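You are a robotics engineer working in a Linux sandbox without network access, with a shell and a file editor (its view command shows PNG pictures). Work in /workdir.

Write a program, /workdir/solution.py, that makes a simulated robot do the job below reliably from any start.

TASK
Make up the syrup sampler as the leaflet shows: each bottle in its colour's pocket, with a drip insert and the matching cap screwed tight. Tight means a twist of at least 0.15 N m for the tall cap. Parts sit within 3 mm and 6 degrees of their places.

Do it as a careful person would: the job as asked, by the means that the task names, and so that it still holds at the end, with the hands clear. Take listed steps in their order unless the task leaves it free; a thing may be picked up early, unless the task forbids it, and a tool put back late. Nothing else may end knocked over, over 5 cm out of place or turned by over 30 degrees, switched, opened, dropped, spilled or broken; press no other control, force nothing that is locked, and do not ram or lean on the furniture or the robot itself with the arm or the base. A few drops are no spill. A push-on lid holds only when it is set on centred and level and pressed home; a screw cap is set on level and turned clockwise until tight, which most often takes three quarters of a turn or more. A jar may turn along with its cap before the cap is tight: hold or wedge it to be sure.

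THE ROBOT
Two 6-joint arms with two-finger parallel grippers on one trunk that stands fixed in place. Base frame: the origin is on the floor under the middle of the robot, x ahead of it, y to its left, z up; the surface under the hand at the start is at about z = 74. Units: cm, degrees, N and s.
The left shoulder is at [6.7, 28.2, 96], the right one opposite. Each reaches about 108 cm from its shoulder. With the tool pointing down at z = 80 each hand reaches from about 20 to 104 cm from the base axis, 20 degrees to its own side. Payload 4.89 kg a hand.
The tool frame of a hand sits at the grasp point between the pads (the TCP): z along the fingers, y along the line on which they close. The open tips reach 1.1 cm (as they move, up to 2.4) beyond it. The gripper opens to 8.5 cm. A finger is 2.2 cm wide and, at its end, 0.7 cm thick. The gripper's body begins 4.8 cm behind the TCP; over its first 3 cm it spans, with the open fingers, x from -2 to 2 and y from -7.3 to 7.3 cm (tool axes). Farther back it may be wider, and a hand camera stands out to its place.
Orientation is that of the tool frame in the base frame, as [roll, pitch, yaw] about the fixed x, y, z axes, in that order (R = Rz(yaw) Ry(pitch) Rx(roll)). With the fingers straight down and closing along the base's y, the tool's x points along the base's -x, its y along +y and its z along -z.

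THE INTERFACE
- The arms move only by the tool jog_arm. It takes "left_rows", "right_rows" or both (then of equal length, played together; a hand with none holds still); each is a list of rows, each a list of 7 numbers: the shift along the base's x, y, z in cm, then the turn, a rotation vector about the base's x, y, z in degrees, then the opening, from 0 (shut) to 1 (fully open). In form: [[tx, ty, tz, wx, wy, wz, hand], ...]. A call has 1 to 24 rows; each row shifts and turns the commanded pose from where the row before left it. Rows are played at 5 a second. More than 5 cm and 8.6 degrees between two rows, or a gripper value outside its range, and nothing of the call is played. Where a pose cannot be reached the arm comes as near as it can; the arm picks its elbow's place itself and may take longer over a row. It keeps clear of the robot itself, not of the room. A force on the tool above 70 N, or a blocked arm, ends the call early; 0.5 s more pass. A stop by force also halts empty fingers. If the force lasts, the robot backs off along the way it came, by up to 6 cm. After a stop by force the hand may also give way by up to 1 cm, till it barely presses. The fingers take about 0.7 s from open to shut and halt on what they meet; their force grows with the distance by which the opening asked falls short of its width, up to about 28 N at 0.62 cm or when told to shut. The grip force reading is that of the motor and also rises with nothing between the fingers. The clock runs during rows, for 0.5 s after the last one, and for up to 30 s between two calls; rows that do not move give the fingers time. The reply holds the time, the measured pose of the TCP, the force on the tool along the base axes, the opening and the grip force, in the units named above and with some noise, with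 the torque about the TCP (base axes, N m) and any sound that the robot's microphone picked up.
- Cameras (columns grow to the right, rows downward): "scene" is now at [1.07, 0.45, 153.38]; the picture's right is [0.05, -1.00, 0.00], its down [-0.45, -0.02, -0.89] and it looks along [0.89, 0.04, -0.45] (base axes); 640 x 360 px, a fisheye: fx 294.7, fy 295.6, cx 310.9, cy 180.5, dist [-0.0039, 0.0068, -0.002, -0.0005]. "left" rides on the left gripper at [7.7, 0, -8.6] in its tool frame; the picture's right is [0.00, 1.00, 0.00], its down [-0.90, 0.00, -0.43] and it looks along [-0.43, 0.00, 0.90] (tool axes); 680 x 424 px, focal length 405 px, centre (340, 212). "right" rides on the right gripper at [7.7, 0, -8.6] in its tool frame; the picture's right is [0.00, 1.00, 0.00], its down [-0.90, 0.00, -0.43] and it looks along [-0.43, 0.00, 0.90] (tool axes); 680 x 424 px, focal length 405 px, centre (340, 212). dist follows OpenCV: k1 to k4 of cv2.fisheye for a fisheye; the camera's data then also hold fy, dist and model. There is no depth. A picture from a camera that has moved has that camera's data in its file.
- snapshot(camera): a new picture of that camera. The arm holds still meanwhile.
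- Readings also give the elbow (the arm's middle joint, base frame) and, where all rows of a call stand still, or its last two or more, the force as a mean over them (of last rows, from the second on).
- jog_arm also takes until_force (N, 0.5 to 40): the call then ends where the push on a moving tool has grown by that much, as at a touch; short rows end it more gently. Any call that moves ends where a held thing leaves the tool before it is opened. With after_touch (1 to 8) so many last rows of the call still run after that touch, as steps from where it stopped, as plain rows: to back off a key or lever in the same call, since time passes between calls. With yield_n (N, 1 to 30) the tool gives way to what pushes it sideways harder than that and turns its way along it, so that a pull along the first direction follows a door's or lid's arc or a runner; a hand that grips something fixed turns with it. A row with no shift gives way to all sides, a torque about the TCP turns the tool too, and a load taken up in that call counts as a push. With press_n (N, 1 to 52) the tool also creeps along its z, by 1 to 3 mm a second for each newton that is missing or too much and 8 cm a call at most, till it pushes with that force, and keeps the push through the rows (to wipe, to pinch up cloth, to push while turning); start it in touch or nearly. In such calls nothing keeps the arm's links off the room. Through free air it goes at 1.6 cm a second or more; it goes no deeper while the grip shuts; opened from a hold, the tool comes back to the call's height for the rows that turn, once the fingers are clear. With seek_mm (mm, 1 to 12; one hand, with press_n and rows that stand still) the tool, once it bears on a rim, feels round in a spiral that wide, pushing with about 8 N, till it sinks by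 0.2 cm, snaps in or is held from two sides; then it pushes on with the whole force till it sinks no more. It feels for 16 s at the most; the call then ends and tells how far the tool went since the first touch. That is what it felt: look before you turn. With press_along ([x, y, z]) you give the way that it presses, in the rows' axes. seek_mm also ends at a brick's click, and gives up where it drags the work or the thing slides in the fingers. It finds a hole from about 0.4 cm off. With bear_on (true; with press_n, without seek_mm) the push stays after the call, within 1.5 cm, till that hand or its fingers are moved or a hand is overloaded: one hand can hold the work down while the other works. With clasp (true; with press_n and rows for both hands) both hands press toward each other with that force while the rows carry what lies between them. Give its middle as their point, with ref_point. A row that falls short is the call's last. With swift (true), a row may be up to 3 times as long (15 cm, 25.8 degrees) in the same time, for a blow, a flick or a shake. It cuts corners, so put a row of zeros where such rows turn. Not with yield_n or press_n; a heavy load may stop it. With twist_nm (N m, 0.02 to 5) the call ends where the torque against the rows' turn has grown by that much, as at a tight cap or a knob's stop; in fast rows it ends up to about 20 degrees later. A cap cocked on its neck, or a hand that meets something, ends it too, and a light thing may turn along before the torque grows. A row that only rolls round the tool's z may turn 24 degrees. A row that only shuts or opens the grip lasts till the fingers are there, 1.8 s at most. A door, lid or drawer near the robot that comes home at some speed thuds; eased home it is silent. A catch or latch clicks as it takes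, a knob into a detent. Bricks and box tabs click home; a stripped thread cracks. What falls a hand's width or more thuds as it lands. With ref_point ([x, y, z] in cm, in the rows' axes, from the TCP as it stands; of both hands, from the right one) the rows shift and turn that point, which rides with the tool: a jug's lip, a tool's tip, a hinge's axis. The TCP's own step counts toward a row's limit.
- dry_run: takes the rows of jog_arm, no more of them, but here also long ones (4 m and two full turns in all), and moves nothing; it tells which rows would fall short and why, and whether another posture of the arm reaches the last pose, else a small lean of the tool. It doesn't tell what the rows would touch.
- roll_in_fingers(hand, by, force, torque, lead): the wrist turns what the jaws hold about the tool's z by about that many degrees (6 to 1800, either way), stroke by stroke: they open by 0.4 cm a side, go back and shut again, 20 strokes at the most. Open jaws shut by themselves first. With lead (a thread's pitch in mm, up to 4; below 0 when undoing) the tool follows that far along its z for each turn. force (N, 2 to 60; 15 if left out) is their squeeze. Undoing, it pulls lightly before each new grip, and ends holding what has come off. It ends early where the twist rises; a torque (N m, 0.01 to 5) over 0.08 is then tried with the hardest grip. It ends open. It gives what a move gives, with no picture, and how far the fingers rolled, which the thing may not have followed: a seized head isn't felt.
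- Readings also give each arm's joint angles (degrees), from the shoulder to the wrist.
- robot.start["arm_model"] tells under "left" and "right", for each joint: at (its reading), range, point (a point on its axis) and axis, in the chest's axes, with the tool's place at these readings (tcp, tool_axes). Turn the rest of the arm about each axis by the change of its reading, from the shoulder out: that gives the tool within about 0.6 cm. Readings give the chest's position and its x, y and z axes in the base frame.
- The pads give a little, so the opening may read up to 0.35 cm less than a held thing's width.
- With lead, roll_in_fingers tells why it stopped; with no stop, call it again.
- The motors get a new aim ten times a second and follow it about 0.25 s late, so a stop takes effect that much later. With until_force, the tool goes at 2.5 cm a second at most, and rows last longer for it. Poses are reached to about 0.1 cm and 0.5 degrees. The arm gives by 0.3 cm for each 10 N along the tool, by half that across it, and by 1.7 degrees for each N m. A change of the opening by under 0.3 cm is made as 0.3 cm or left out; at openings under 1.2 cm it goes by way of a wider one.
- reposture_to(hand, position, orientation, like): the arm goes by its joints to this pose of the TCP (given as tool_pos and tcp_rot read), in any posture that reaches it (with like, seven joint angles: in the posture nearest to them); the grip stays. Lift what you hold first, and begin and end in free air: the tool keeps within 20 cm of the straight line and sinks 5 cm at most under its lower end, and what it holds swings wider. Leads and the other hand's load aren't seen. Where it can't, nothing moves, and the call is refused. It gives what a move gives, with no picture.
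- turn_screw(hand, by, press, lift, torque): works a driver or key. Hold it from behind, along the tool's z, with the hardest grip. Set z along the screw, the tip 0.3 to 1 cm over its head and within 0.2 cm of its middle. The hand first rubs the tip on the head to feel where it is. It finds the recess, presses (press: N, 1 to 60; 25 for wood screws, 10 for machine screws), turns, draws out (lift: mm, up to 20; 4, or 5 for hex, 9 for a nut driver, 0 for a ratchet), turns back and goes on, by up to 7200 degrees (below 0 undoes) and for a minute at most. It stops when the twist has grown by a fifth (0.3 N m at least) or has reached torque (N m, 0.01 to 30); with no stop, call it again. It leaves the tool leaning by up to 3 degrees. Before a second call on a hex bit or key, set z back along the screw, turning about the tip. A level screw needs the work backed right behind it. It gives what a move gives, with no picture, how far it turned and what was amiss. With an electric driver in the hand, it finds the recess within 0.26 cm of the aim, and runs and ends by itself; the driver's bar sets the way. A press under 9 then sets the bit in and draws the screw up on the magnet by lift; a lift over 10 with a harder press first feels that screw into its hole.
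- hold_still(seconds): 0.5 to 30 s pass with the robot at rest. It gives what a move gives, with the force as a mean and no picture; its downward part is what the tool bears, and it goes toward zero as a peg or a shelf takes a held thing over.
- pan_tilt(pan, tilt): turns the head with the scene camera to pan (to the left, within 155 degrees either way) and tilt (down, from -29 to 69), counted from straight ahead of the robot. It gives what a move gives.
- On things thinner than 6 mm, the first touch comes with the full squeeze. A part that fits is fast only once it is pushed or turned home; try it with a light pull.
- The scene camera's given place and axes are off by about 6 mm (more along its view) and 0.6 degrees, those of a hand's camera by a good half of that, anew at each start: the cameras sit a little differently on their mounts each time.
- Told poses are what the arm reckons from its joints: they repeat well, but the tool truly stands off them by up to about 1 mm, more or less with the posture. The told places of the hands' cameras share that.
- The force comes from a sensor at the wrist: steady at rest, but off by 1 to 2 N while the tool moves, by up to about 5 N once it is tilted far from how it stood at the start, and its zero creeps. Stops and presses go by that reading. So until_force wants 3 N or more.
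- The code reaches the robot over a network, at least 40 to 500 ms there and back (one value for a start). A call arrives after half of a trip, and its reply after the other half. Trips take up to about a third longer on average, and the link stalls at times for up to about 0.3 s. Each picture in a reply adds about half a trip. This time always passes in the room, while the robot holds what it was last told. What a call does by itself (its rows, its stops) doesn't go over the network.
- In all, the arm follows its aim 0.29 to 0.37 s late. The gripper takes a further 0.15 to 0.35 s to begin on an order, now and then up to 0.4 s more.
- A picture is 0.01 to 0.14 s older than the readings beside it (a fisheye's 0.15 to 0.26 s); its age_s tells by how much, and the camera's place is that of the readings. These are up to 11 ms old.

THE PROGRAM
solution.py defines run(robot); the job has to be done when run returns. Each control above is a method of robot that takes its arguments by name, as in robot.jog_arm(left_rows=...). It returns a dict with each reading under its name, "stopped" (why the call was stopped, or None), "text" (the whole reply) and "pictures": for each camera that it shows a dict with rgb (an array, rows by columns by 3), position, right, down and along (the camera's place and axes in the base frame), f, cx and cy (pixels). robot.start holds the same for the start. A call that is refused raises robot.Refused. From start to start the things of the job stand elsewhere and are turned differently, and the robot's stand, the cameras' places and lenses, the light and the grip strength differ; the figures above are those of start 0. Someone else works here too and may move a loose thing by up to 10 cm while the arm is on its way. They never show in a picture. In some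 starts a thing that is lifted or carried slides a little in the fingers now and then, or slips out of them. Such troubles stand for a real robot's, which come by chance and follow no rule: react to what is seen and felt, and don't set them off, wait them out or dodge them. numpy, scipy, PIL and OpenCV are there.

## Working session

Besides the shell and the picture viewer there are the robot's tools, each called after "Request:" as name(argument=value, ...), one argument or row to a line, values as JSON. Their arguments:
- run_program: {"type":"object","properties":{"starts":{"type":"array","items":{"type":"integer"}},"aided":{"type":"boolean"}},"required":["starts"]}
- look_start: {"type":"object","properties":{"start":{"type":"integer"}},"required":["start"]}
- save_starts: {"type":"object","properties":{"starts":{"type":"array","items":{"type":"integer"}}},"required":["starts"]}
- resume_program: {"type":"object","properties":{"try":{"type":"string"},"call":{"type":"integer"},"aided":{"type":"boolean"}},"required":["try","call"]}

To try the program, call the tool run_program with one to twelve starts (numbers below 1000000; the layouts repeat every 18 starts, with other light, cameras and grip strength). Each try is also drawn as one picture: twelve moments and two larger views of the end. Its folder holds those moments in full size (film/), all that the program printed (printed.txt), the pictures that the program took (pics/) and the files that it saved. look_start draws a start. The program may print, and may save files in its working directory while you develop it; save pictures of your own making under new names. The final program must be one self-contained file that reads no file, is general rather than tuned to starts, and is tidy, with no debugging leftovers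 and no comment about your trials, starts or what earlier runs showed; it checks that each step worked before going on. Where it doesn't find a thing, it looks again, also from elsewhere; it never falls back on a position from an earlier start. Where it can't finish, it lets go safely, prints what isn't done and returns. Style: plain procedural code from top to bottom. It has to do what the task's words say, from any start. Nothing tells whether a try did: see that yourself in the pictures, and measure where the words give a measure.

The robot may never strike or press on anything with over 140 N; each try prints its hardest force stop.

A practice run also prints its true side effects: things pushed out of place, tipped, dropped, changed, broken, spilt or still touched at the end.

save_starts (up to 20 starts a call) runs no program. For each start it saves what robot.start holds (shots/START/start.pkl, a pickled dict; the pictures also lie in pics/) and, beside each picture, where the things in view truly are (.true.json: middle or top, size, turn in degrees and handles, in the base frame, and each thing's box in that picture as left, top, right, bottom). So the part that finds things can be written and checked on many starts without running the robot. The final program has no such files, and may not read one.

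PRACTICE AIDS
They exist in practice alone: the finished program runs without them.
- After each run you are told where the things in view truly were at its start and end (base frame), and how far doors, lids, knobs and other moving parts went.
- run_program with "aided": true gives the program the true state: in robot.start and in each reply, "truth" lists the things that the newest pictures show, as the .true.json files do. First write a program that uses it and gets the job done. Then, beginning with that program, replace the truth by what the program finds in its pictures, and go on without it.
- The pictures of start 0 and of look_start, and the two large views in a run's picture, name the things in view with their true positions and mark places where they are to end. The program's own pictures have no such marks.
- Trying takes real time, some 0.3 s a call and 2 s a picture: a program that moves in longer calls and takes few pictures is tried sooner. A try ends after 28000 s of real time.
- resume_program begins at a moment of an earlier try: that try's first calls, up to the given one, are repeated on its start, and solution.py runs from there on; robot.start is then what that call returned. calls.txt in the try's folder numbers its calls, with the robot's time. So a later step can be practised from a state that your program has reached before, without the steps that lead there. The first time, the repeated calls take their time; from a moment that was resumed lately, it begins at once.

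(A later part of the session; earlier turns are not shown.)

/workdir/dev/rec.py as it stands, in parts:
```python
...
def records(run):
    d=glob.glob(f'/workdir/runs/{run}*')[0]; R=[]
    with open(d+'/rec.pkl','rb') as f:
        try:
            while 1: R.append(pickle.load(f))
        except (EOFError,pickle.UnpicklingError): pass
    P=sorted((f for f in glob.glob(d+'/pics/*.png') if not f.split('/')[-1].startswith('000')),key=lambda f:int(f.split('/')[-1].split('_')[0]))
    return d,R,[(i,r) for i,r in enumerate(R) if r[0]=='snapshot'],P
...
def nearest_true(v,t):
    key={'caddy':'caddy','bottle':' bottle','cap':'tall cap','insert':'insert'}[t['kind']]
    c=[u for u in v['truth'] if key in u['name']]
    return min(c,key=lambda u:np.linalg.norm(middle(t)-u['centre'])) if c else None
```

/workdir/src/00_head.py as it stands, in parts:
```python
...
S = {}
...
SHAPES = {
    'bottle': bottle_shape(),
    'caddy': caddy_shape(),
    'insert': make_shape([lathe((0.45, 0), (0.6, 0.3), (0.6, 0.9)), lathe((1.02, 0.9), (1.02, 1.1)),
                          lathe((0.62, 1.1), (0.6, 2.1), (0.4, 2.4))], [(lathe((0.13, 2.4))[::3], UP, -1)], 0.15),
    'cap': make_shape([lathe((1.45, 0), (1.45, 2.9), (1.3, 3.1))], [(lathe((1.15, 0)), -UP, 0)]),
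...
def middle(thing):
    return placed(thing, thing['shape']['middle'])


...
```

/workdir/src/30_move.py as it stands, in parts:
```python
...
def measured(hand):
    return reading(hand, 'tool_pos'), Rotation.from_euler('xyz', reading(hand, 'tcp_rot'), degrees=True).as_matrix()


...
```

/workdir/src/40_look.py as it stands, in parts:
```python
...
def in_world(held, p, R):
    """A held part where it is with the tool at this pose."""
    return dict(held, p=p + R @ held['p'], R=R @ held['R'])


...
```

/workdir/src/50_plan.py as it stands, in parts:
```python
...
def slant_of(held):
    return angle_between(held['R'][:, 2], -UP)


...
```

```bash
cd /workdir && cat > dev/a2.py <<'E'
exec(open('/workdir/dev/rec.py').read())
for run in sys.argv[1:]:
  d,R,N,P=records(run); line=''; last=None
  for k,(i,(name,kw,r,st)) in enumerate(N,1):
    h=kw['camera']; H=st['held'][h]
    if not H:
        if line: print(line[:230]); line=''
        continue
    S['reply']=st['reply']; p,Rt=measured(h); H=dict(H,shape=SHAPES[H['kind']])
    if not line: nom=middle(H); line=f"{k} {H['kind'][:3]} s{slant_of(H):.0f}"; last=None
    u=nearest_true(dict(truth=r.get('truth') or []),in_world(H,p,Rt))
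    if u:
        e=(u['centre']-p)@Rt-nom
        if last is None or np.abs(e-last).max()>.14 or abs(u['tilt']-lt)>1: line+=f" |{e[0]:.2f} {e[1]:.2f} {e[2]:.2f} t{u['tilt']}"; last=e; lt=u['tilt']
E
python3 dev/a2.py 012_start30
```

```text
21 cad s0 |0.08 0.09 0.06 t0
27 bot s0 |0.06 -0.06 0.09 t1 |0.07 -0.03 0.31 t1
54 bot s0 |0.21 -0.04 -0.02 t0 |0.07 0.07 -0.02 t2
62 bot s0 |0.29 0.03 -0.05 t0
72 bot s0 |0.07 -0.00 -0.03 t0
80 bot s0 |-0.04 -0.01 -0.00 t0 |-0.01 0.00 -0.02 t2
92 bot s0 |0.06 -0.06 -0.09 t0 |0.05 -0.01 -0.07 t2
100 ins s0 |-0.17 -0.05 0.06 t4 |-0.03 -0.08 0.15 t0 |0.05 0.07 0.16 t0
108 ins s0 |-0.09 -0.01 -0.08 t2 |0.08 0.05 -0.09 t3 |-0.04 -0.08 0.03 t5 |0.08 0.10 -0.05 t6 |-0.07 -0.04 -0.01 t4 |0.09 0.04 -0.05 t5 |-0.08 -0.04 -0.08 t4 |0.07 0.06 -0.06 t4 |-0.04 -0.00 0.03 t41
135 ins s0 |0.20 -0.04 -0.08 t0 |0.25 0.05 -0.09 t2 |0.27 -0.03 0.12 t1
145 ins s0 |-0.22 -0.02 -0.03 t0 |-0.02 0.05 -0.09 t2
155 ins s0 |-0.11 0.08 -0.04 t0 |-0.06 0.09 -0.04 t10 |-0.02 -0.12 0.04 t10 |0.00 0.09 -0.05 t8 |0.02 0.12 -0.01 t3 |-0.05 -0.03 0.01 t4
169 ins s110 |-0.20 0.01 -0.01 t111 |-0.15 0.04 -0.05 t61
174 ins s20 |-0.08 0.03 0.04 t62 |-0.09 -0.04 0.08 t51
200 ins s20 |-0.08 -0.00 0.02 t61 |-0.04 0.08 0.03 t39 |-0.06 -0.05 0.05 t3 |-0.05 0.12 0.04 t39 |-0.09 -0.01 0.10 t3
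210 cap s0 |-0.05 0.01 -0.01 t0 |0.11 -0.07 0.07 t0
218 cap s0 |-0.05 0.06 0.04 t0 |0.06 -0.11 0.08 t0 |0.05 0.06 0.00 t0 |0.03 -0.08 0.07 t0
230 cap s0 |0.02 0.04 0.09 t0 |0.24 -0.08 0.05 t0 |0.03 0.07 0.04 t0 |0.17 -0.03 0.03 t0
242 cap s0 |-0.14 0.02 0.08 t0
250 cap s0 |0.05 0.07 -0.08 t0 |0.07 -0.03 -0.08 t2
```

```bash
cd /workdir; ls; ls src dev; wc -l src/*; cat dev/build.sh dev/ed.py dev/wrap.py dev/lg.sh
```

```text
__pycache__
dev
pics
runs
shots
solution.py
src
start0
tmp
dev:
a1.py
a2.py
base.py
build.sh
c1.py
c2.py
c3.py
data.py
ed.py
k1.py
l1.py
lg.sh
m1.py
m2.py
m3.py
mont.py
off.py
p1.py
p2.py
rec.py
s1.py
s2.py
s3.py
t1.py
t10.py
t2.py
t3.py
t4.py
t5.py
t6.py
t7.py
t8.py
t9.py
v1.py
wrap.py
x1.py

src:
00_head.py
10_vision.py
20_find.py
30_move.py
40_look.py
50_plan.py
60_handle.py
70_job.py
  214 src/00_head.py
  174 src/10_vision.py
  194 src/20_find.py
  199 src/30_move.py
  185 src/40_look.py
  180 src/50_plan.py
  284 src/60_handle.py
  158 src/70_job.py
 1588 total
#!/bin/bash
# build.sh [dev]
cd /workdir; cat src/*.py > solution.py
if [ "$1" = dev ]; then cat dev/wrap.py >> solution.py; fi
python3 -m py_compile solution.py && wc -l solution.py
import glob
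def sub(n,a,b):
    f=glob.glob(f'/workdir/src/{n}_*.py')[0] if n.isdigit() else n
    s=open(f).read(); assert s.count(a)==1,(f,a,s.count(a)); open(f,'w').write(s.replace(a,b))


# ================================================================ development wrapper
import pickle as _pk, time as _tm, traceback as _tb, sys as _sys
np.set_printoptions(precision=2, suppress=True, linewidth=220, legacy='1.25')
_D = dict(n=0, pics=0, truth=[], log=None, depth=0, hook=None)


def _log(*a):
    print(f"{_D['n']:4d} p{_D['pics']:<3d} {S.get('reply', {}).get('time_s', 0):6.1f} " + '  ' * _D['depth'], *a, file=_D['log'], flush=True)


def _err(t):
    key = {'caddy': 'caddy', 'bottle': ' bottle', 'cap': 'tall cap', 'insert': 'insert'}[t['kind']]
    c = [u for u in _D['truth'] if key in u['name']]
    if not c:
        return ''
    u = min(c, key=lambda u: np.linalg.norm(middle(t) - u['centre']))
    return f" [err {middle(t) - u['centre']} tilt {u['tilt']}{' ' + u['name'][7:10] if t['kind'] == 'bottle' else ''}]"


def _th(t):
    return t and f"{t['kind']}/{t['colour']} {middle(t)} tilt {angle_between(t['R'][:, 2], UP):.0f} m{t.get('merit', 0):.2f}{_err(t)}"


def _state():
    strip = lambda t: {k: (np.copy(v) if k in 'pR' else v) for k, v in t.items() if k not in ('shape', 'views')} if t else t
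    return dict(white=dict(S['white']), blur=dict(S['blur']), mount=dict(S['mount']), colours=S['colours'], caddy=strip(S['caddy']),
                fixed=[strip(t) for t in S['fixed']], loose=[strip(t) for t in S['loose']], seated={k: strip(t) for k, t in S['seated'].items()},
                held={k: strip(t) for k, t in S['held'].items()}, reply={k: v for k, v in S['reply'].items() if k not in ('pictures', 'text')},
                stack=[f.name for f in _tb.extract_stack() if not f.name.startswith(('_', '<'))])


class _Robot:
    def __init__(self, robot):
        self.robot, self.start, self.Refused = robot, robot.start, robot.Refused
        self.rec = None if _D.get('out') else open('rec.pkl', 'wb')
        self.keep('start', {}, robot.start)

    def keep(self, name, kw, r):
        if self.rec:
            r = dict(r, pictures={h: {k: v for k, v in q.items() if k != 'rgb'} for h, q in r.get('pictures', {}).items()})
            _pk.dump((name, kw, r, _state() if name == 'snapshot' else None), self.rec)
            self.rec.flush()

    def __getattr__(self, name):
        def _call(**kw):
            _D['n'] += 1
            try:
                r = getattr(self.robot, name)(**kw)
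            except self.Refused as e:
                _log('REFUSED', name, e)
                self.keep('refused', kw, dict(text=str(e)))
                raise
            self.keep(name, kw, r)
            if name == 'snapshot':
                _D['pics'] += 1
                _D['truth'] = r.get('truth') or []
            else:
                extra = [l[:160] for l in r['text'].split('\n') if l and not l.startswith(('left_', 'right_', 'chest', 'head', 'time_s', 'left joints', 'right joints', 'truth'))]
                h = S['turn']
                if (extra and name == 'jog_arm') or r['stopped'] or _D.get('verbose'):
                    _log('.', {k: v for k, v in kw.items() if 'rows' not in k}, r[h + '_tool_pos'], 'roll', r[h + '_joint angles'][-1], 'F', r[h + '_ft_force'], 'T', r[h + '_wrist_torque'], 'o', r[h + '_opening'], extra)
            return r
        return _call


def _trace(name, before=None, after=None, verbose=False):
    f = globals()[name]

    def _g(*a, **k):
        if before:
            _log(name, before(*a, **k))
            _D['depth'] += 1
        _D['verbose'] = _D.get('verbose', 0) + verbose
        t0 = _tm.process_time()
        try:
            r = f(*a, **k)
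        except Setback as e:
            if not getattr(e, 'told', 0):
                e.told = 1
                _log('SETBACK', e, '@', '>'.join(x.name for x in _tb.extract_tb(e.__traceback__) if not x.name.startswith('_')))
            raise
        finally:
            _D['depth'] -= bool(before)
            _D['verbose'] -= verbose
        if after:
            _log(name, '->', after(r, *a, **k), f'({_tm.process_time() - t0:.1f}s)')
        return r
    globals()[name] = _g


_w = lambda h: in_world(S['held'][h], *measured(h))
_hd = lambda h: f"p {S['held'][h]['p']} axis {S['held'][h]['R'][:, 2]} {S['held'][h]['colour']} o {reading(h, 'opening')}{_err(_w(h))}"
_trace('advance')
_trace('recover', lambda: '')
_trace('search', lambda k: k)
_trace('clear_way', lambda k: '')
_trace('calibrate', None, lambda r, h: f"{h} mount {S['mount'][h][0] - CAMERA_AT} {_th(S['caddy'])} leaflet {S['leaflet'] and (S['leaflet']['p'], S['leaflet']['R'][:, 0])}")
_trace('read_pockets', None, lambda r, v: r)
_trace('survey_board', None, lambda r, h: f"{S['boards'][h][0]['p']} rings {len(S['boards'][h]) - 1}" + ''.join('\n' + ' ' * 24 + _th(t) for t in S['loose'] if h == 'right' or 1))
_trace('check_caddy', None, lambda r, h: _th(S['caddy']))
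_trace('inspect', None, lambda r, h, p: f"{_th(r)} was {middle(p)}; loose {len(S['loose'])}")
_trace('pick', lambda p, g: f"{p['kind']} {g['hand']} cost {g['cost']:.1f} slant {slant_of(g['held']):.0f} lean {angle_between(g['R'][:, 2], -UP):.0f} roll {roll_of(g['hand'], g['p'], g['R']):.0f} open {g['opening']:.1f}", lambda r, p, g: _hd(g['hand']))
_trace('check_held', None, lambda r, h, v: f"{r} {_hd(h)} sup {support(in_world(S['held'][h], v['p'], v['R']), [v]):.2f}")
_trace('creep', None, lambda r, h, *a: f"{r:.2f} F {reading(h, 'ft_force')}")
_trace('land', lambda h, f, a: f'{f} tilt {angle_between(a[:, 2], UP):.0f}')
_trace('set_in', lambda h, i: f'{i} {S["colours"][i]}')
_trace('hover', None, lambda r, h, i: f"roll {roll_of(h, *S['aim'][h]):.0f} {_th(S['seated'].get(('bottle', i)) or S['caddy'])}")
_trace('screw_on', lambda h, i: i, lambda r, h, i: f'{r:.2f}', True)
_trace('confirm', None, lambda r, h, k, i, c: _th(S['seated'][k, i]))
_run = run


def run(robot):
    _D.update(n=0, pics=0, depth=0, log=open('log.txt', 'w') if not _D.get('out') else _D['out'])
    try:
        _run(_Robot(robot))
    except BaseException:
        _log(_tb.format_exc())
        raise
    _log('END missing', missing())
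#!/bin/bash
# lg.sh run from to [pattern]
awk -v a=$2 -v b=$3 '$1>=a && $1<=b' /workdir/runs/$1*/log.txt | grep -E "${4:-.}" | sed -E 's/\([0-9.]+s\)//; s/ +/ /g; s/\[ /[/g; s/ \]/]/g; s/\/None//; s/ m0.00//; s/ None//; s/\[.stopped in row ([0-9]+) \([a-z]+ hand\): (.{0,30}).*/ STOP\1 \2/; s/axis //; s/check_held -> /held /; s/until_force/uf/' | cut -c1-${W:-170}
```

```bash
cd /workdir; cat src/00_head.py src/10_vision.py
```

```text
"""Make up the syrup sampler: bottles into the caddy, then drip inserts, then caps.

Lengths are in cm, angles in degrees. Every thing is a dict with a kind, a shape made of
convex solids, and a pose (p, R) of its foot; poses come from fitting the shape's edges to
pictures of the hand cameras. The same shapes serve to keep the hands clear.
"""
from functools import lru_cache
from itertools import islice

import cv2
import numpy as np
from scipy import ndimage
from scipy.optimize import linear_sum_assignment
from scipy.spatial import ConvexHull
from scipy.spatial.transform import Rotation

UP = np.array([0.0, 0.0, 1.0])
TABLE = 74.0
SIDE = {'left': 1, 'right': -1}
HUES = {'vanilla': 46, 'cherry': 353, 'mint': 146, 'lavender': 261, 'ginger': 25}
POCKETS = np.array([[x, 0, 0.8] for x in (-11.2, -5.6, 0, 5.6, 11.2)])
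CAMERA_AT = np.array([7.7, 0, -8.65])
CAMERA_AXES = np.array([[0, 1, 0], [-0.9028, 0, -0.43], [-0.43, 0, 0.9028]]).T

# Where the pads may take a thing: height on it, width there, its roll in the fingers, how far the tips pass, and a cost.
GRIPS = {
    'bottle': [(4.8, 3.6, 0, 1.0, 0), (4.8, 4.9, 45, 1.0, 4)],
    'cap': [(1.6, 2.9, 0, 0.95, 0), (1.6, 2.9, 0, 0.5, 1)],
    'insert': [(1.85, 1.22, 0, 0.55, 0), (1.85, 1.22, 0, 0.35, 0.7), (1.0, 2.04, 0, 0.7, 2), (1.0, 2.04, 0, 0.45, 3)],
    'caddy': [(2.2, 6.4, 0, 0.8, 0)],
}
MOST_SLANT = {'bottle': 10, 'insert': 20, 'cap': 0}
PUT_DOWN = {'bottle': (0, 90), 'insert': (62, 45), 'cap': (0, 90)}

# Assembly: a part's foot above the bottle's when it is set on, and how far before that it meets the rim.
SEAT = {'insert': 7.7, 'cap': 7.95}
ENTRY = {'bottle': 2.6, 'insert': 0.9, 'cap': 0.85}
HOVER = TABLE + 13
THREAD, PITCH, MOST_TURN = 0.6, 0.3, 1200
TIGHT = 0.24

S = {}


class Setback(Exception):
    """A step didn't work out; the job goes on from a fresh look."""


# ---------------------------------------------------------------- geometry

def unit(v):
    return v / np.maximum(np.linalg.norm(v, axis=-1, keepdims=True), 1e-9)


def turn(axis, angle):
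    return Rotation.from_rotvec(unit(np.array(axis, float)) * angle, degrees=True).as_matrix()


def angle_between(a, b):
    return np.degrees(np.arccos(np.clip(unit(a) @ unit(b), -1, 1)))


def axes_along(axis, near_y):
    y = unit(near_y - axis * (axis @ near_y))
    return np.array([np.cross(y, axis), y, axis]).T


def wrap(angle, period=360):
    return (angle + period / 2) % period - period / 2


def ramp(x, low, high):
    return np.clip((x - low) / (high - low), 0, 1)


def grid(xs, ys, zs):
    return np.stack(np.meshgrid(xs, ys, zs, indexing='ij'), -1).reshape(-1, 3).astype(float)


def lathe(*profile):
    """Corners of a round body from its (radius, height) pairs."""
    a = np.radians(np.arange(0, 360, 12))
    return np.vstack([np.c_[r * np.cos(a), r * np.sin(a), np.full(len(a), z)] for r, z in profile])


def oblong(x, y, z, half_x, half_y):
    return np.array([x, y, z]) + np.array([[1, 1, 0], [-1, 1, 0], [-1, -1, 0], [1, -1, 0]]) * [half_x, half_y, 0]


def edge_samples(a, b, pitch):
    count = int(np.ceil(np.linalg.norm(b - a) / pitch))
    return [(a + (b - a) * (i + 0.5) / count, (b - a) / count) for i in range(count)]


def make_shape(solids, marks=(), pitch=0.3):
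    """Convex solids with samples of their edges, and of flat marks given as (outline, normal, sign).

    A sample holds its place, its run, the way out of the outline, the normals of the two faces
    beside it, and for a mark whether it looks more (1) or less (-1) like the thing than its rim.
    """
    hulls, samples = [ConvexHull(corners) for corners in solids], []
    planes = [np.unique(hull.equations.round(4), axis=0) for hull in hulls]
    for corners, hull in zip(solids, hulls):
        for i, neighbours in enumerate(hull.neighbors):
            for k, j in enumerate(neighbours):
                n1, n2 = hull.equations[[i, j], :3]
                if j > i and n1 @ n2 < 0.9999:
                    out = unit(n1 + n2)
                    for at, run in edge_samples(*corners[np.delete(hull.simplices[i], k)], pitch):
                        if sum((faces @ [*at, 1]).max() < 0.01 for faces in planes) == 1:
                            samples.append([*at, *run, *out, *n1, *n2, 1, 0])
    for outline, normal, sign in marks:
        for a, b in zip(outline, np.roll(outline, -1, 0)):
            out = unit(np.cross(b - a, normal))
            out *= np.sign(out @ (a - outline.mean(0)))
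            for at, run in edge_samples(a, b, pitch):
                samples.append([*at, *run, *out, *normal, *np.negative(normal), sign, 1])
    samples, corners = np.array(samples), np.vstack(solids)
    middle = (corners.min(0) + corners.max(0)) / 2
    shape = dict(zip(('at', 'run', 'out', 'n1', 'n2'), np.split(samples[:, :15], 5, 1)))
    return dict(shape, sign=samples[:, 15], mark=samples[:, 16] > 0, solids=solids, planes=planes,
                corners=corners, middle=middle, radius=np.linalg.norm(corners - middle, axis=1).max())


def bottle_shape():
    body = np.vstack([grid([-x, x], [-y, y], [z, 6.2 - z]) for x, y, z in
                      ((1.8, 1.55, 0.25), (1.55, 1.8, 0.25), (1.73, 1.73, 0.25), (1.55, 1.55, 0),
                       (1.73, 1.55, 0.07), (1.55, 1.73, 0.07))])
    label = np.array([[1.8, -1.5, 2.4], [1.8, 1.5, 2.4], [1.8, 1.5, 5.95], [1.8, -1.5, 5.95]])
    marks = [(label @ turn(UP, a).T, turn(UP, a)[:, 0], -1) for a in range(0, 360, 90)]
    return make_shape([body, lathe((1.7, 6.2), (1.5, 6.55), (1.05, 6.9)), lathe((1.05, 6.9), (1.05, 8.52), (0.98, 8.6))],
                      marks + [(lathe((0.65, 8.6)), UP, 0)])


def caddy_shape():
    marks = [(oblong(x, 0, 3.4, 1.89, 1.89), UP, 0) for x in POCKETS[:, 0]]
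    marks += [(oblong(x, -2.58, 3.4, 1.8, 0.45), UP, -1) for x in POCKETS[:, 0]]
    return make_shape([grid([-14.6, 14.6], [-3.2, 3.2], [0, 3.4])], marks, 0.6)


SHAPES = {
    'bottle': bottle_shape(),
    'caddy': caddy_shape(),
    'insert': make_shape([lathe((0.45, 0), (0.6, 0.3), (0.6, 0.9)), lathe((1.02, 0.9), (1.02, 1.1)),
                          lathe((0.62, 1.1), (0.6, 2.1), (0.4, 2.4))], [(lathe((0.13, 2.4))[::3], UP, -1)], 0.15),
    'cap': make_shape([lathe((1.45, 0), (1.45, 2.9), (1.3, 3.1))], [(lathe((1.15, 0)), -UP, 0)]),
    'board': make_shape([grid([-16, 16], [-11, 11], [0, 0.8])], pitch=1.0),
    'ring': make_shape([lathe((1.1, 0), (1.1, 0.95))], [(lathe((0.68, 0.95)), UP, 0)]),
    'leaflet': make_shape([np.vstack([grid([-9.4, 9.4], [-21, 21], [0]), grid([0], [-21, 21], [26.5])])], pitch=1.5),
}

# How a part can rest: tilt of its axis, roll about that axis, and after what yaw it looks the same.
RESTS = {
    'bottle': [(0, 0, 90), (90, 0, 360), (90, 45, 360)],
    'insert': [(0, 0, 1), (62, 0, 360), (111, 0, 360)],
    'cap': [(0, 0, 1), (90, 0, 360), (180, 0, 1)],
}
LEAST_MERIT = {'bottle': 0.42, 'insert': 0.5, 'cap': 0.52}
HELD_SUPPORT = {'bottle': (0.4, 0.6), 'insert': (0.2, 0.35), 'cap': (0.4, 0.6), 'caddy': (0.4, 0.6)}


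def make_thing(kind, p, R, colour=None):
    return dict(kind=kind, shape=SHAPES[kind], p=np.array(p, float), R=np.array(R, float), colour=colour)


def rested(kind, spot, floor, yaw, tilt=0, roll=0, colour=None):
    """A thing that rests on a floor with its middle over a spot."""
    R = turn(UP, yaw) @ turn([0, 1, 0], tilt) @ turn(UP, roll)
    p = np.r_[spot[:2] - (R @ SHAPES[kind]['middle'])[:2], floor - (SHAPES[kind]['corners'] @ R[2]).min()]
    return make_thing(kind, p, R, colour)


def placed(thing, points):
    return thing['p'] + np.asarray(points) @ thing['R'].T


def middle(thing):
    return placed(thing, thing['shape']['middle'])


def distance(thing, points):
    """How far points lie outside a thing; below zero inside it."""
    local = (points - thing['p']) @ thing['R']
    return np.min([(local @ planes[:, :3].T + planes[:, 3]).max(-1) for planes in thing['shape']['planes']], 0)


def ray_entry(thing, eye, points):
    """Where the rays from the eye (0) through the points (1) first enter a thing; inf if they miss."""
    start, rays = (eye - thing['p']) @ thing['R'], (points - eye) @ thing['R']
    first = np.full(len(points), np.inf)
    for planes in thing['shape']['planes']:
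        rate = rays @ planes[:, :3].T + 1e-12
        t = -(planes[:, :3] @ start + planes[:, 3]) / rate
        enter, leave = np.where(rate < 0, t, 0).max(1), np.where(rate > 0, t, np.inf).min(1)
        first = np.where(enter < leave, np.minimum(first, enter), first)
    return first


def finger_reach(opening):
    """How far the fingertips stand beyond the TCP."""
    return np.sqrt(5.7 ** 2 - (opening / 2 - 0.52) ** 2) - 3.3 + 0.005 * opening


def finger_solids(opening):
    """Pad, backing and linkage of both fingers, in the tool's axes."""
    y, tip = opening / 2, finger_reach(opening)
    knuckle = 5.9 + 0.165 * opening
    pad = np.vstack([grid([-0.85, 0.85], [y, y + 0.7], [tip]), grid([-1.1, 1.1], [y, y + 0.7], [tip - 0.25, tip - 3.75])])
    back = grid([-0.75, 0.75], [y + 0.7, y + 1.35], [tip - 0.7, tip - 3.75])
    link = np.vstack([grid([-0.9, 0.9], [y + 0.2, y + 1.5], [tip - 3.75]), grid([-1.4, 1.4], [y + 0.2, y + 3.1], [tip - 4.9]),
                      grid([-2, 2], [y], [tip - 5.2]), grid([-2, 2], [0.6, knuckle], [-8, -9.5])])
    return [solid * [1, side, 1] for solid in (pad, back, link) for side in (1, -1)]


# ---------------------------------------------------------------- pictures

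def make_view(hand, picture, tool_p, tool_R, opening):
    """A picture with the tool's pose, and per kind and colour how much each pixel looks like it."""
    rgb = picture['rgb'].astype(np.float32)
    if hand not in S['white']:
        lit = rgb[rgb[..., 1] > 50]
        S['white'][hand] = np.median(lit / lit[:, 1:2], 0)
    rgb /= S['white'][hand]
    view = dict(hand=hand, rgb=rgb, p=tool_p, R=tool_R, f=picture['f'], centre=np.array([picture['cx'], picture['cy']]) - 0.5)
    fingers = np.zeros(rgb.shape[:2], np.uint8)
    for solid in finger_solids(opening):
        solid[:, 2] = np.maximum(solid[:, 2], -7)
        outline = cv2.convexHull(project(view, tool_p + solid @ tool_R.T).astype(np.int32))
        cv2.fillConvexPoly(fingers, outline, 1)
    view['free'] = 1 - cv2.dilate(fingers, np.ones((2 * S['blur'][hand] + 1,) * 2)).astype(np.float32)
    hue, saturation, value = cv2.split(cv2.cvtColor(cv2.GaussianBlur(rgb, (0, 0), 0.8), cv2.COLOR_RGB2HSV))
    light = np.median(value[view['free'] > 0])

    def tinted(centre, width, least):
        return ramp(np.abs(wrap(hue - centre)), 2 * width, width) * ramp(saturation, least - 0.15, least)

    around = cv2.medianBlur(cv2.resize(np.clip(value, 0, 255).astype(np.uint8), None, fx=0.25, fy=0.25), 31)
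    brighter = value / (cv2.resize(around, value.shape[::-1]) + 5.0)
    blue, brown = tinted(211, 8, 0.35), tinted(12, 8, 0.35) * ramp(value / light, 1.0, 0.7)
    on_board = cv2.morphologyEx(blue, cv2.MORPH_CLOSE, np.ones((61, 61)))
    view['maps'] = {
        'board': blue,
        'ring': np.zeros_like(value),
        'leaflet': np.log(value + 20) * 3,
        'caddy': tinted(33, 6, 0.35),
        'bottle': np.maximum(brown, ramp(brighter, 0.75, 0.55) * (1 - blue)),
        'insert': ramp(saturation, 0.3, 0.18) * np.maximum(ramp(brighter, 1.03, 1.25), on_board * ramp(brighter, 0.5, 0.7)),
        'vanilla': tinted(47, 6, 0.45), 'cherry': tinted(351, 8, 0.45), 'mint': tinted(148, 20, 0.3),
        'lavender': tinted(262, 15, 0.32), 'ginger': tinted(25, 4, 0.55) * ramp(value / light, 0.5, 0.7),
    }
    return view


def camera(view):
    """Place and axes of the camera that took a view."""
    at, axes = S['mount'][view['hand']]
    return view['p'] + view['R'] @ at, view['R'] @ axes


def project(view, points):
    eye, axes = camera(view)
    local = (points - eye) @ axes
    return local[..., :2] / np.maximum(local[..., 2:], 0.5) * view['f'] + view['centre']


def sample(image, pixels):
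    """Values of an image at any array of pixel places; zero outside it."""
    flat = pixels.reshape(-1, 2).astype(np.float32)
    rows = np.resize(flat, (len(flat) // 1000 + 1, 1000, 2))
    values = cv2.remap(image, rows, None, cv2.INTER_LINEAR).reshape(-1, *image.shape[2:])
    return values[:len(flat)].reshape(*pixels.shape[:-1], *image.shape[2:])


def in_sight(view, points, others=()):
    """Which points show in a view, hidden neither by the fingers nor by other things."""
    eye = camera(view)[0]
    seen = sample(view['free'], project(view, points)) > 0.99
    for other in others:
        offset = middle(other) - eye
        near = seen & (np.linalg.norm(np.cross(unit(points - eye), offset), axis=1) < other['shape']['radius'])
        if near.any():
            seen[near] = ray_entry(other, eye, points[near]) > 0.995
    return seen


def uncovered(view, thing):
    """A mask of the pixels that a thing leaves free."""
    mask = np.zeros(view['free'].shape, np.uint8)
    cv2.fillConvexPoly(mask, cv2.convexHull(project(view, placed(thing, thing['shape']['corners'])).astype(np.int32)), 1)
    return 1 - cv2.dilate(mask, np.ones((7, 7)))


def likeness(view, thing):
    return view['maps'][thing['colour'] if thing['kind'] == 'cap' else thing['kind']]


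def outline(thing, view, others=()):
    """The thing's visible edge samples: places, pixels, outward image normals, signs and lengths."""
    shape, eye = thing['shape'], camera(view)[0]
    rays = shape['at'] - (eye - thing['p']) @ thing['R']
    facing = (shape['n1'] * rays).sum(1)
    keep = np.flatnonzero(np.where(shape['mark'], facing < -0.15 * np.linalg.norm(rays, axis=1),
                                   facing * (shape['n2'] * rays).sum(1) < 0))
    lifted = placed(thing, shape['at'][keep] + 0.02 * np.where(shape['mark'][keep, None], shape['n1'][keep], shape['out'][keep]))
    entry = ray_entry(thing, eye, lifted)
    seen = (entry > 0.999) & in_sight(view, lifted, [o for o in others if o is not thing])
    keep, entry = keep[seen], entry[seen]
    at = placed(thing, shape['at'][keep])
    pixels = project(view, at)
    run = project(view, at + shape['run'][keep] @ thing['R'].T) - pixels
    normals = unit(run[:, ::-1] * [1, -1])
    outward = project(view, at + 0.02 * shape['out'][keep] @ thing['R'].T) - pixels
    normals *= np.sign((normals * outward).sum(1))[:, None]
    signs = shape['sign'][keep] * (shape['mark'][keep] | np.isinf(entry))
    return at, pixels, normals, signs, np.linalg.norm(run, axis=1)


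def match_edges(thing, view, reach, others=()):
    """Seek each edge sample's edge in the picture; gives places, normals, misses (px), lengths and clearness."""
    at, pixels, normals, signs, lengths = outline(thing, view, others)
    span = max(2.5, reach * view['f'] / np.linalg.norm(middle(thing) - camera(view)[0]))
    steps = np.arange(-int(span) - 3, int(span) + 4.0)
    line = pixels[:, None] + steps[:, None] * normals[:, None]
    along = normals[:, None, ::-1] * [1, -1]
    colours = sum(sample(view['rgb'], line + k * along) for k in (-1, 0, 1)) / 3
    like = sample(likeness(view, thing), line)
    slope = np.linalg.norm(colours[:, 3:-1] - colours[:, 1:-3], axis=2) / (colours[:, 2:-2].mean(2) + 60)
    expected = np.where(signs[:, None] == 0, 0.5, np.clip(signs[:, None] * (like[:, :-4] - like[:, 4:]), 0, 1))
    worth = np.sqrt(slope) * (0.3 + expected) * np.exp(-(steps[2:-2] / span) ** 2 / 2)
    peak = (slope[:, 1:-1] >= slope[:, :-2]) & (slope[:, 1:-1] >= slope[:, 2:])
    rows, best = np.arange(len(at)), 1 + np.argmax(worth[:, 1:-1] * peak, 1)
    before, here, after = (slope[rows, best + k] for k in (-1, 0, 1))
    miss = steps[2:-2][best] + np.clip((after - before) / (4 * here - 2 * before - 2 * after + 1e-6), -0.5, 0.5)
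    clear = ramp(here, 0.03, 0.15) * np.minimum(0.5 + expected[rows, best], 1) * peak.any(1)
    return at, normals, miss, lengths, clear * (sample(view['free'], line[rows, best + 2]) > 0.99)


def fit(things, views, slack, others=(), reaches=(0.5, 0.3, 0.3, 0.15, 0.15, 0.08), axes=np.eye(3), calibrate=False):
    """Move things till their edges meet those in the views.

    slack is how far they may plausibly shift along, and turn about, the given axes. With calibrate
    the camera's seat on its hand is fitted as well.
    """
    scale = np.r_[1, 1, 1, np.radians([1, 1, 1])]
    spread = np.concatenate([scale * slack] * len(things) + [scale * [0.5, 0.5, 0.5, 0.7, 0.7, 0.7]] * calibrate)
    moved = np.zeros(len(spread))
    for reach in reaches:
        slopes, misses, weights, spans = [], [], [], []
        for i, thing in enumerate(things):
            for view in views:
                at, normals, miss, lengths, clear = match_edges(thing, view, reach, others)
                eye, looks = camera(view)
                local = (at - eye) @ looks
                push = np.c_[normals, -(normals * local[:, :2]).sum(1) / local[:, 2]] @ looks.T * view['f'] / local[:, 2:]
                slope = np.zeros((len(at), len(spread)))
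                slope[:, 6 * i:6 * i + 6] = np.c_[push @ axes, np.cross(at - middle(thing), push) @ axes]
                if calibrate:
                    slope[:, -6:] = -np.c_[push @ view['R'], np.cross(at - eye, push) @ view['R']]
                slopes.append(slope)
                misses.append(miss)
                weights.append(clear * np.minimum(lengths / 12, 1))
                spans.append(np.maximum(0.6, 0.25 * reach * view['f'] / local[:, 2]))
        slope, miss, weight, span = map(np.concatenate, (slopes, misses, weights, spans))
        step = np.zeros(len(spread))
        for soft in (3, 1.5, 1):
            trust = weight / span ** 2 / (1 + ((miss - slope @ step) / (soft * span)) ** 2) ** 2
            step = np.linalg.solve(slope.T @ (slope * trust[:, None]) + np.diag(spread ** -2.0),
                                   slope.T @ (trust * miss) - moved / spread ** 2)
        moved += step
        for i, thing in enumerate(things):
            centre = middle(thing) + axes @ step[6 * i:6 * i + 3]
            thing['R'] = Rotation.from_rotvec(axes @ step[6 * i + 3:6 * i + 6]).as_matrix() @ thing['R']
            thing['p'] = centre - thing['R'] @ thing['shape']['middle']
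        if calibrate:
            at, looks = S['mount'][views[0]['hand']]
            S['mount'][views[0]['hand']] = at + step[-6:-3], Rotation.from_rotvec(step[-3:]).as_matrix() @ looks


def support(thing, views, others=()):
    """The share of a thing's visible outline that lies on clear edges of the pictures."""
    met = total = 0.0
    for view in views:
        _, _, miss, lengths, clear = match_edges(thing, view, 0.05, others)
        met += (lengths * clear * ramp(np.abs(miss), 2.2, 0.8)).sum()
        total += lengths.sum()
    return met / (total + 15)
```

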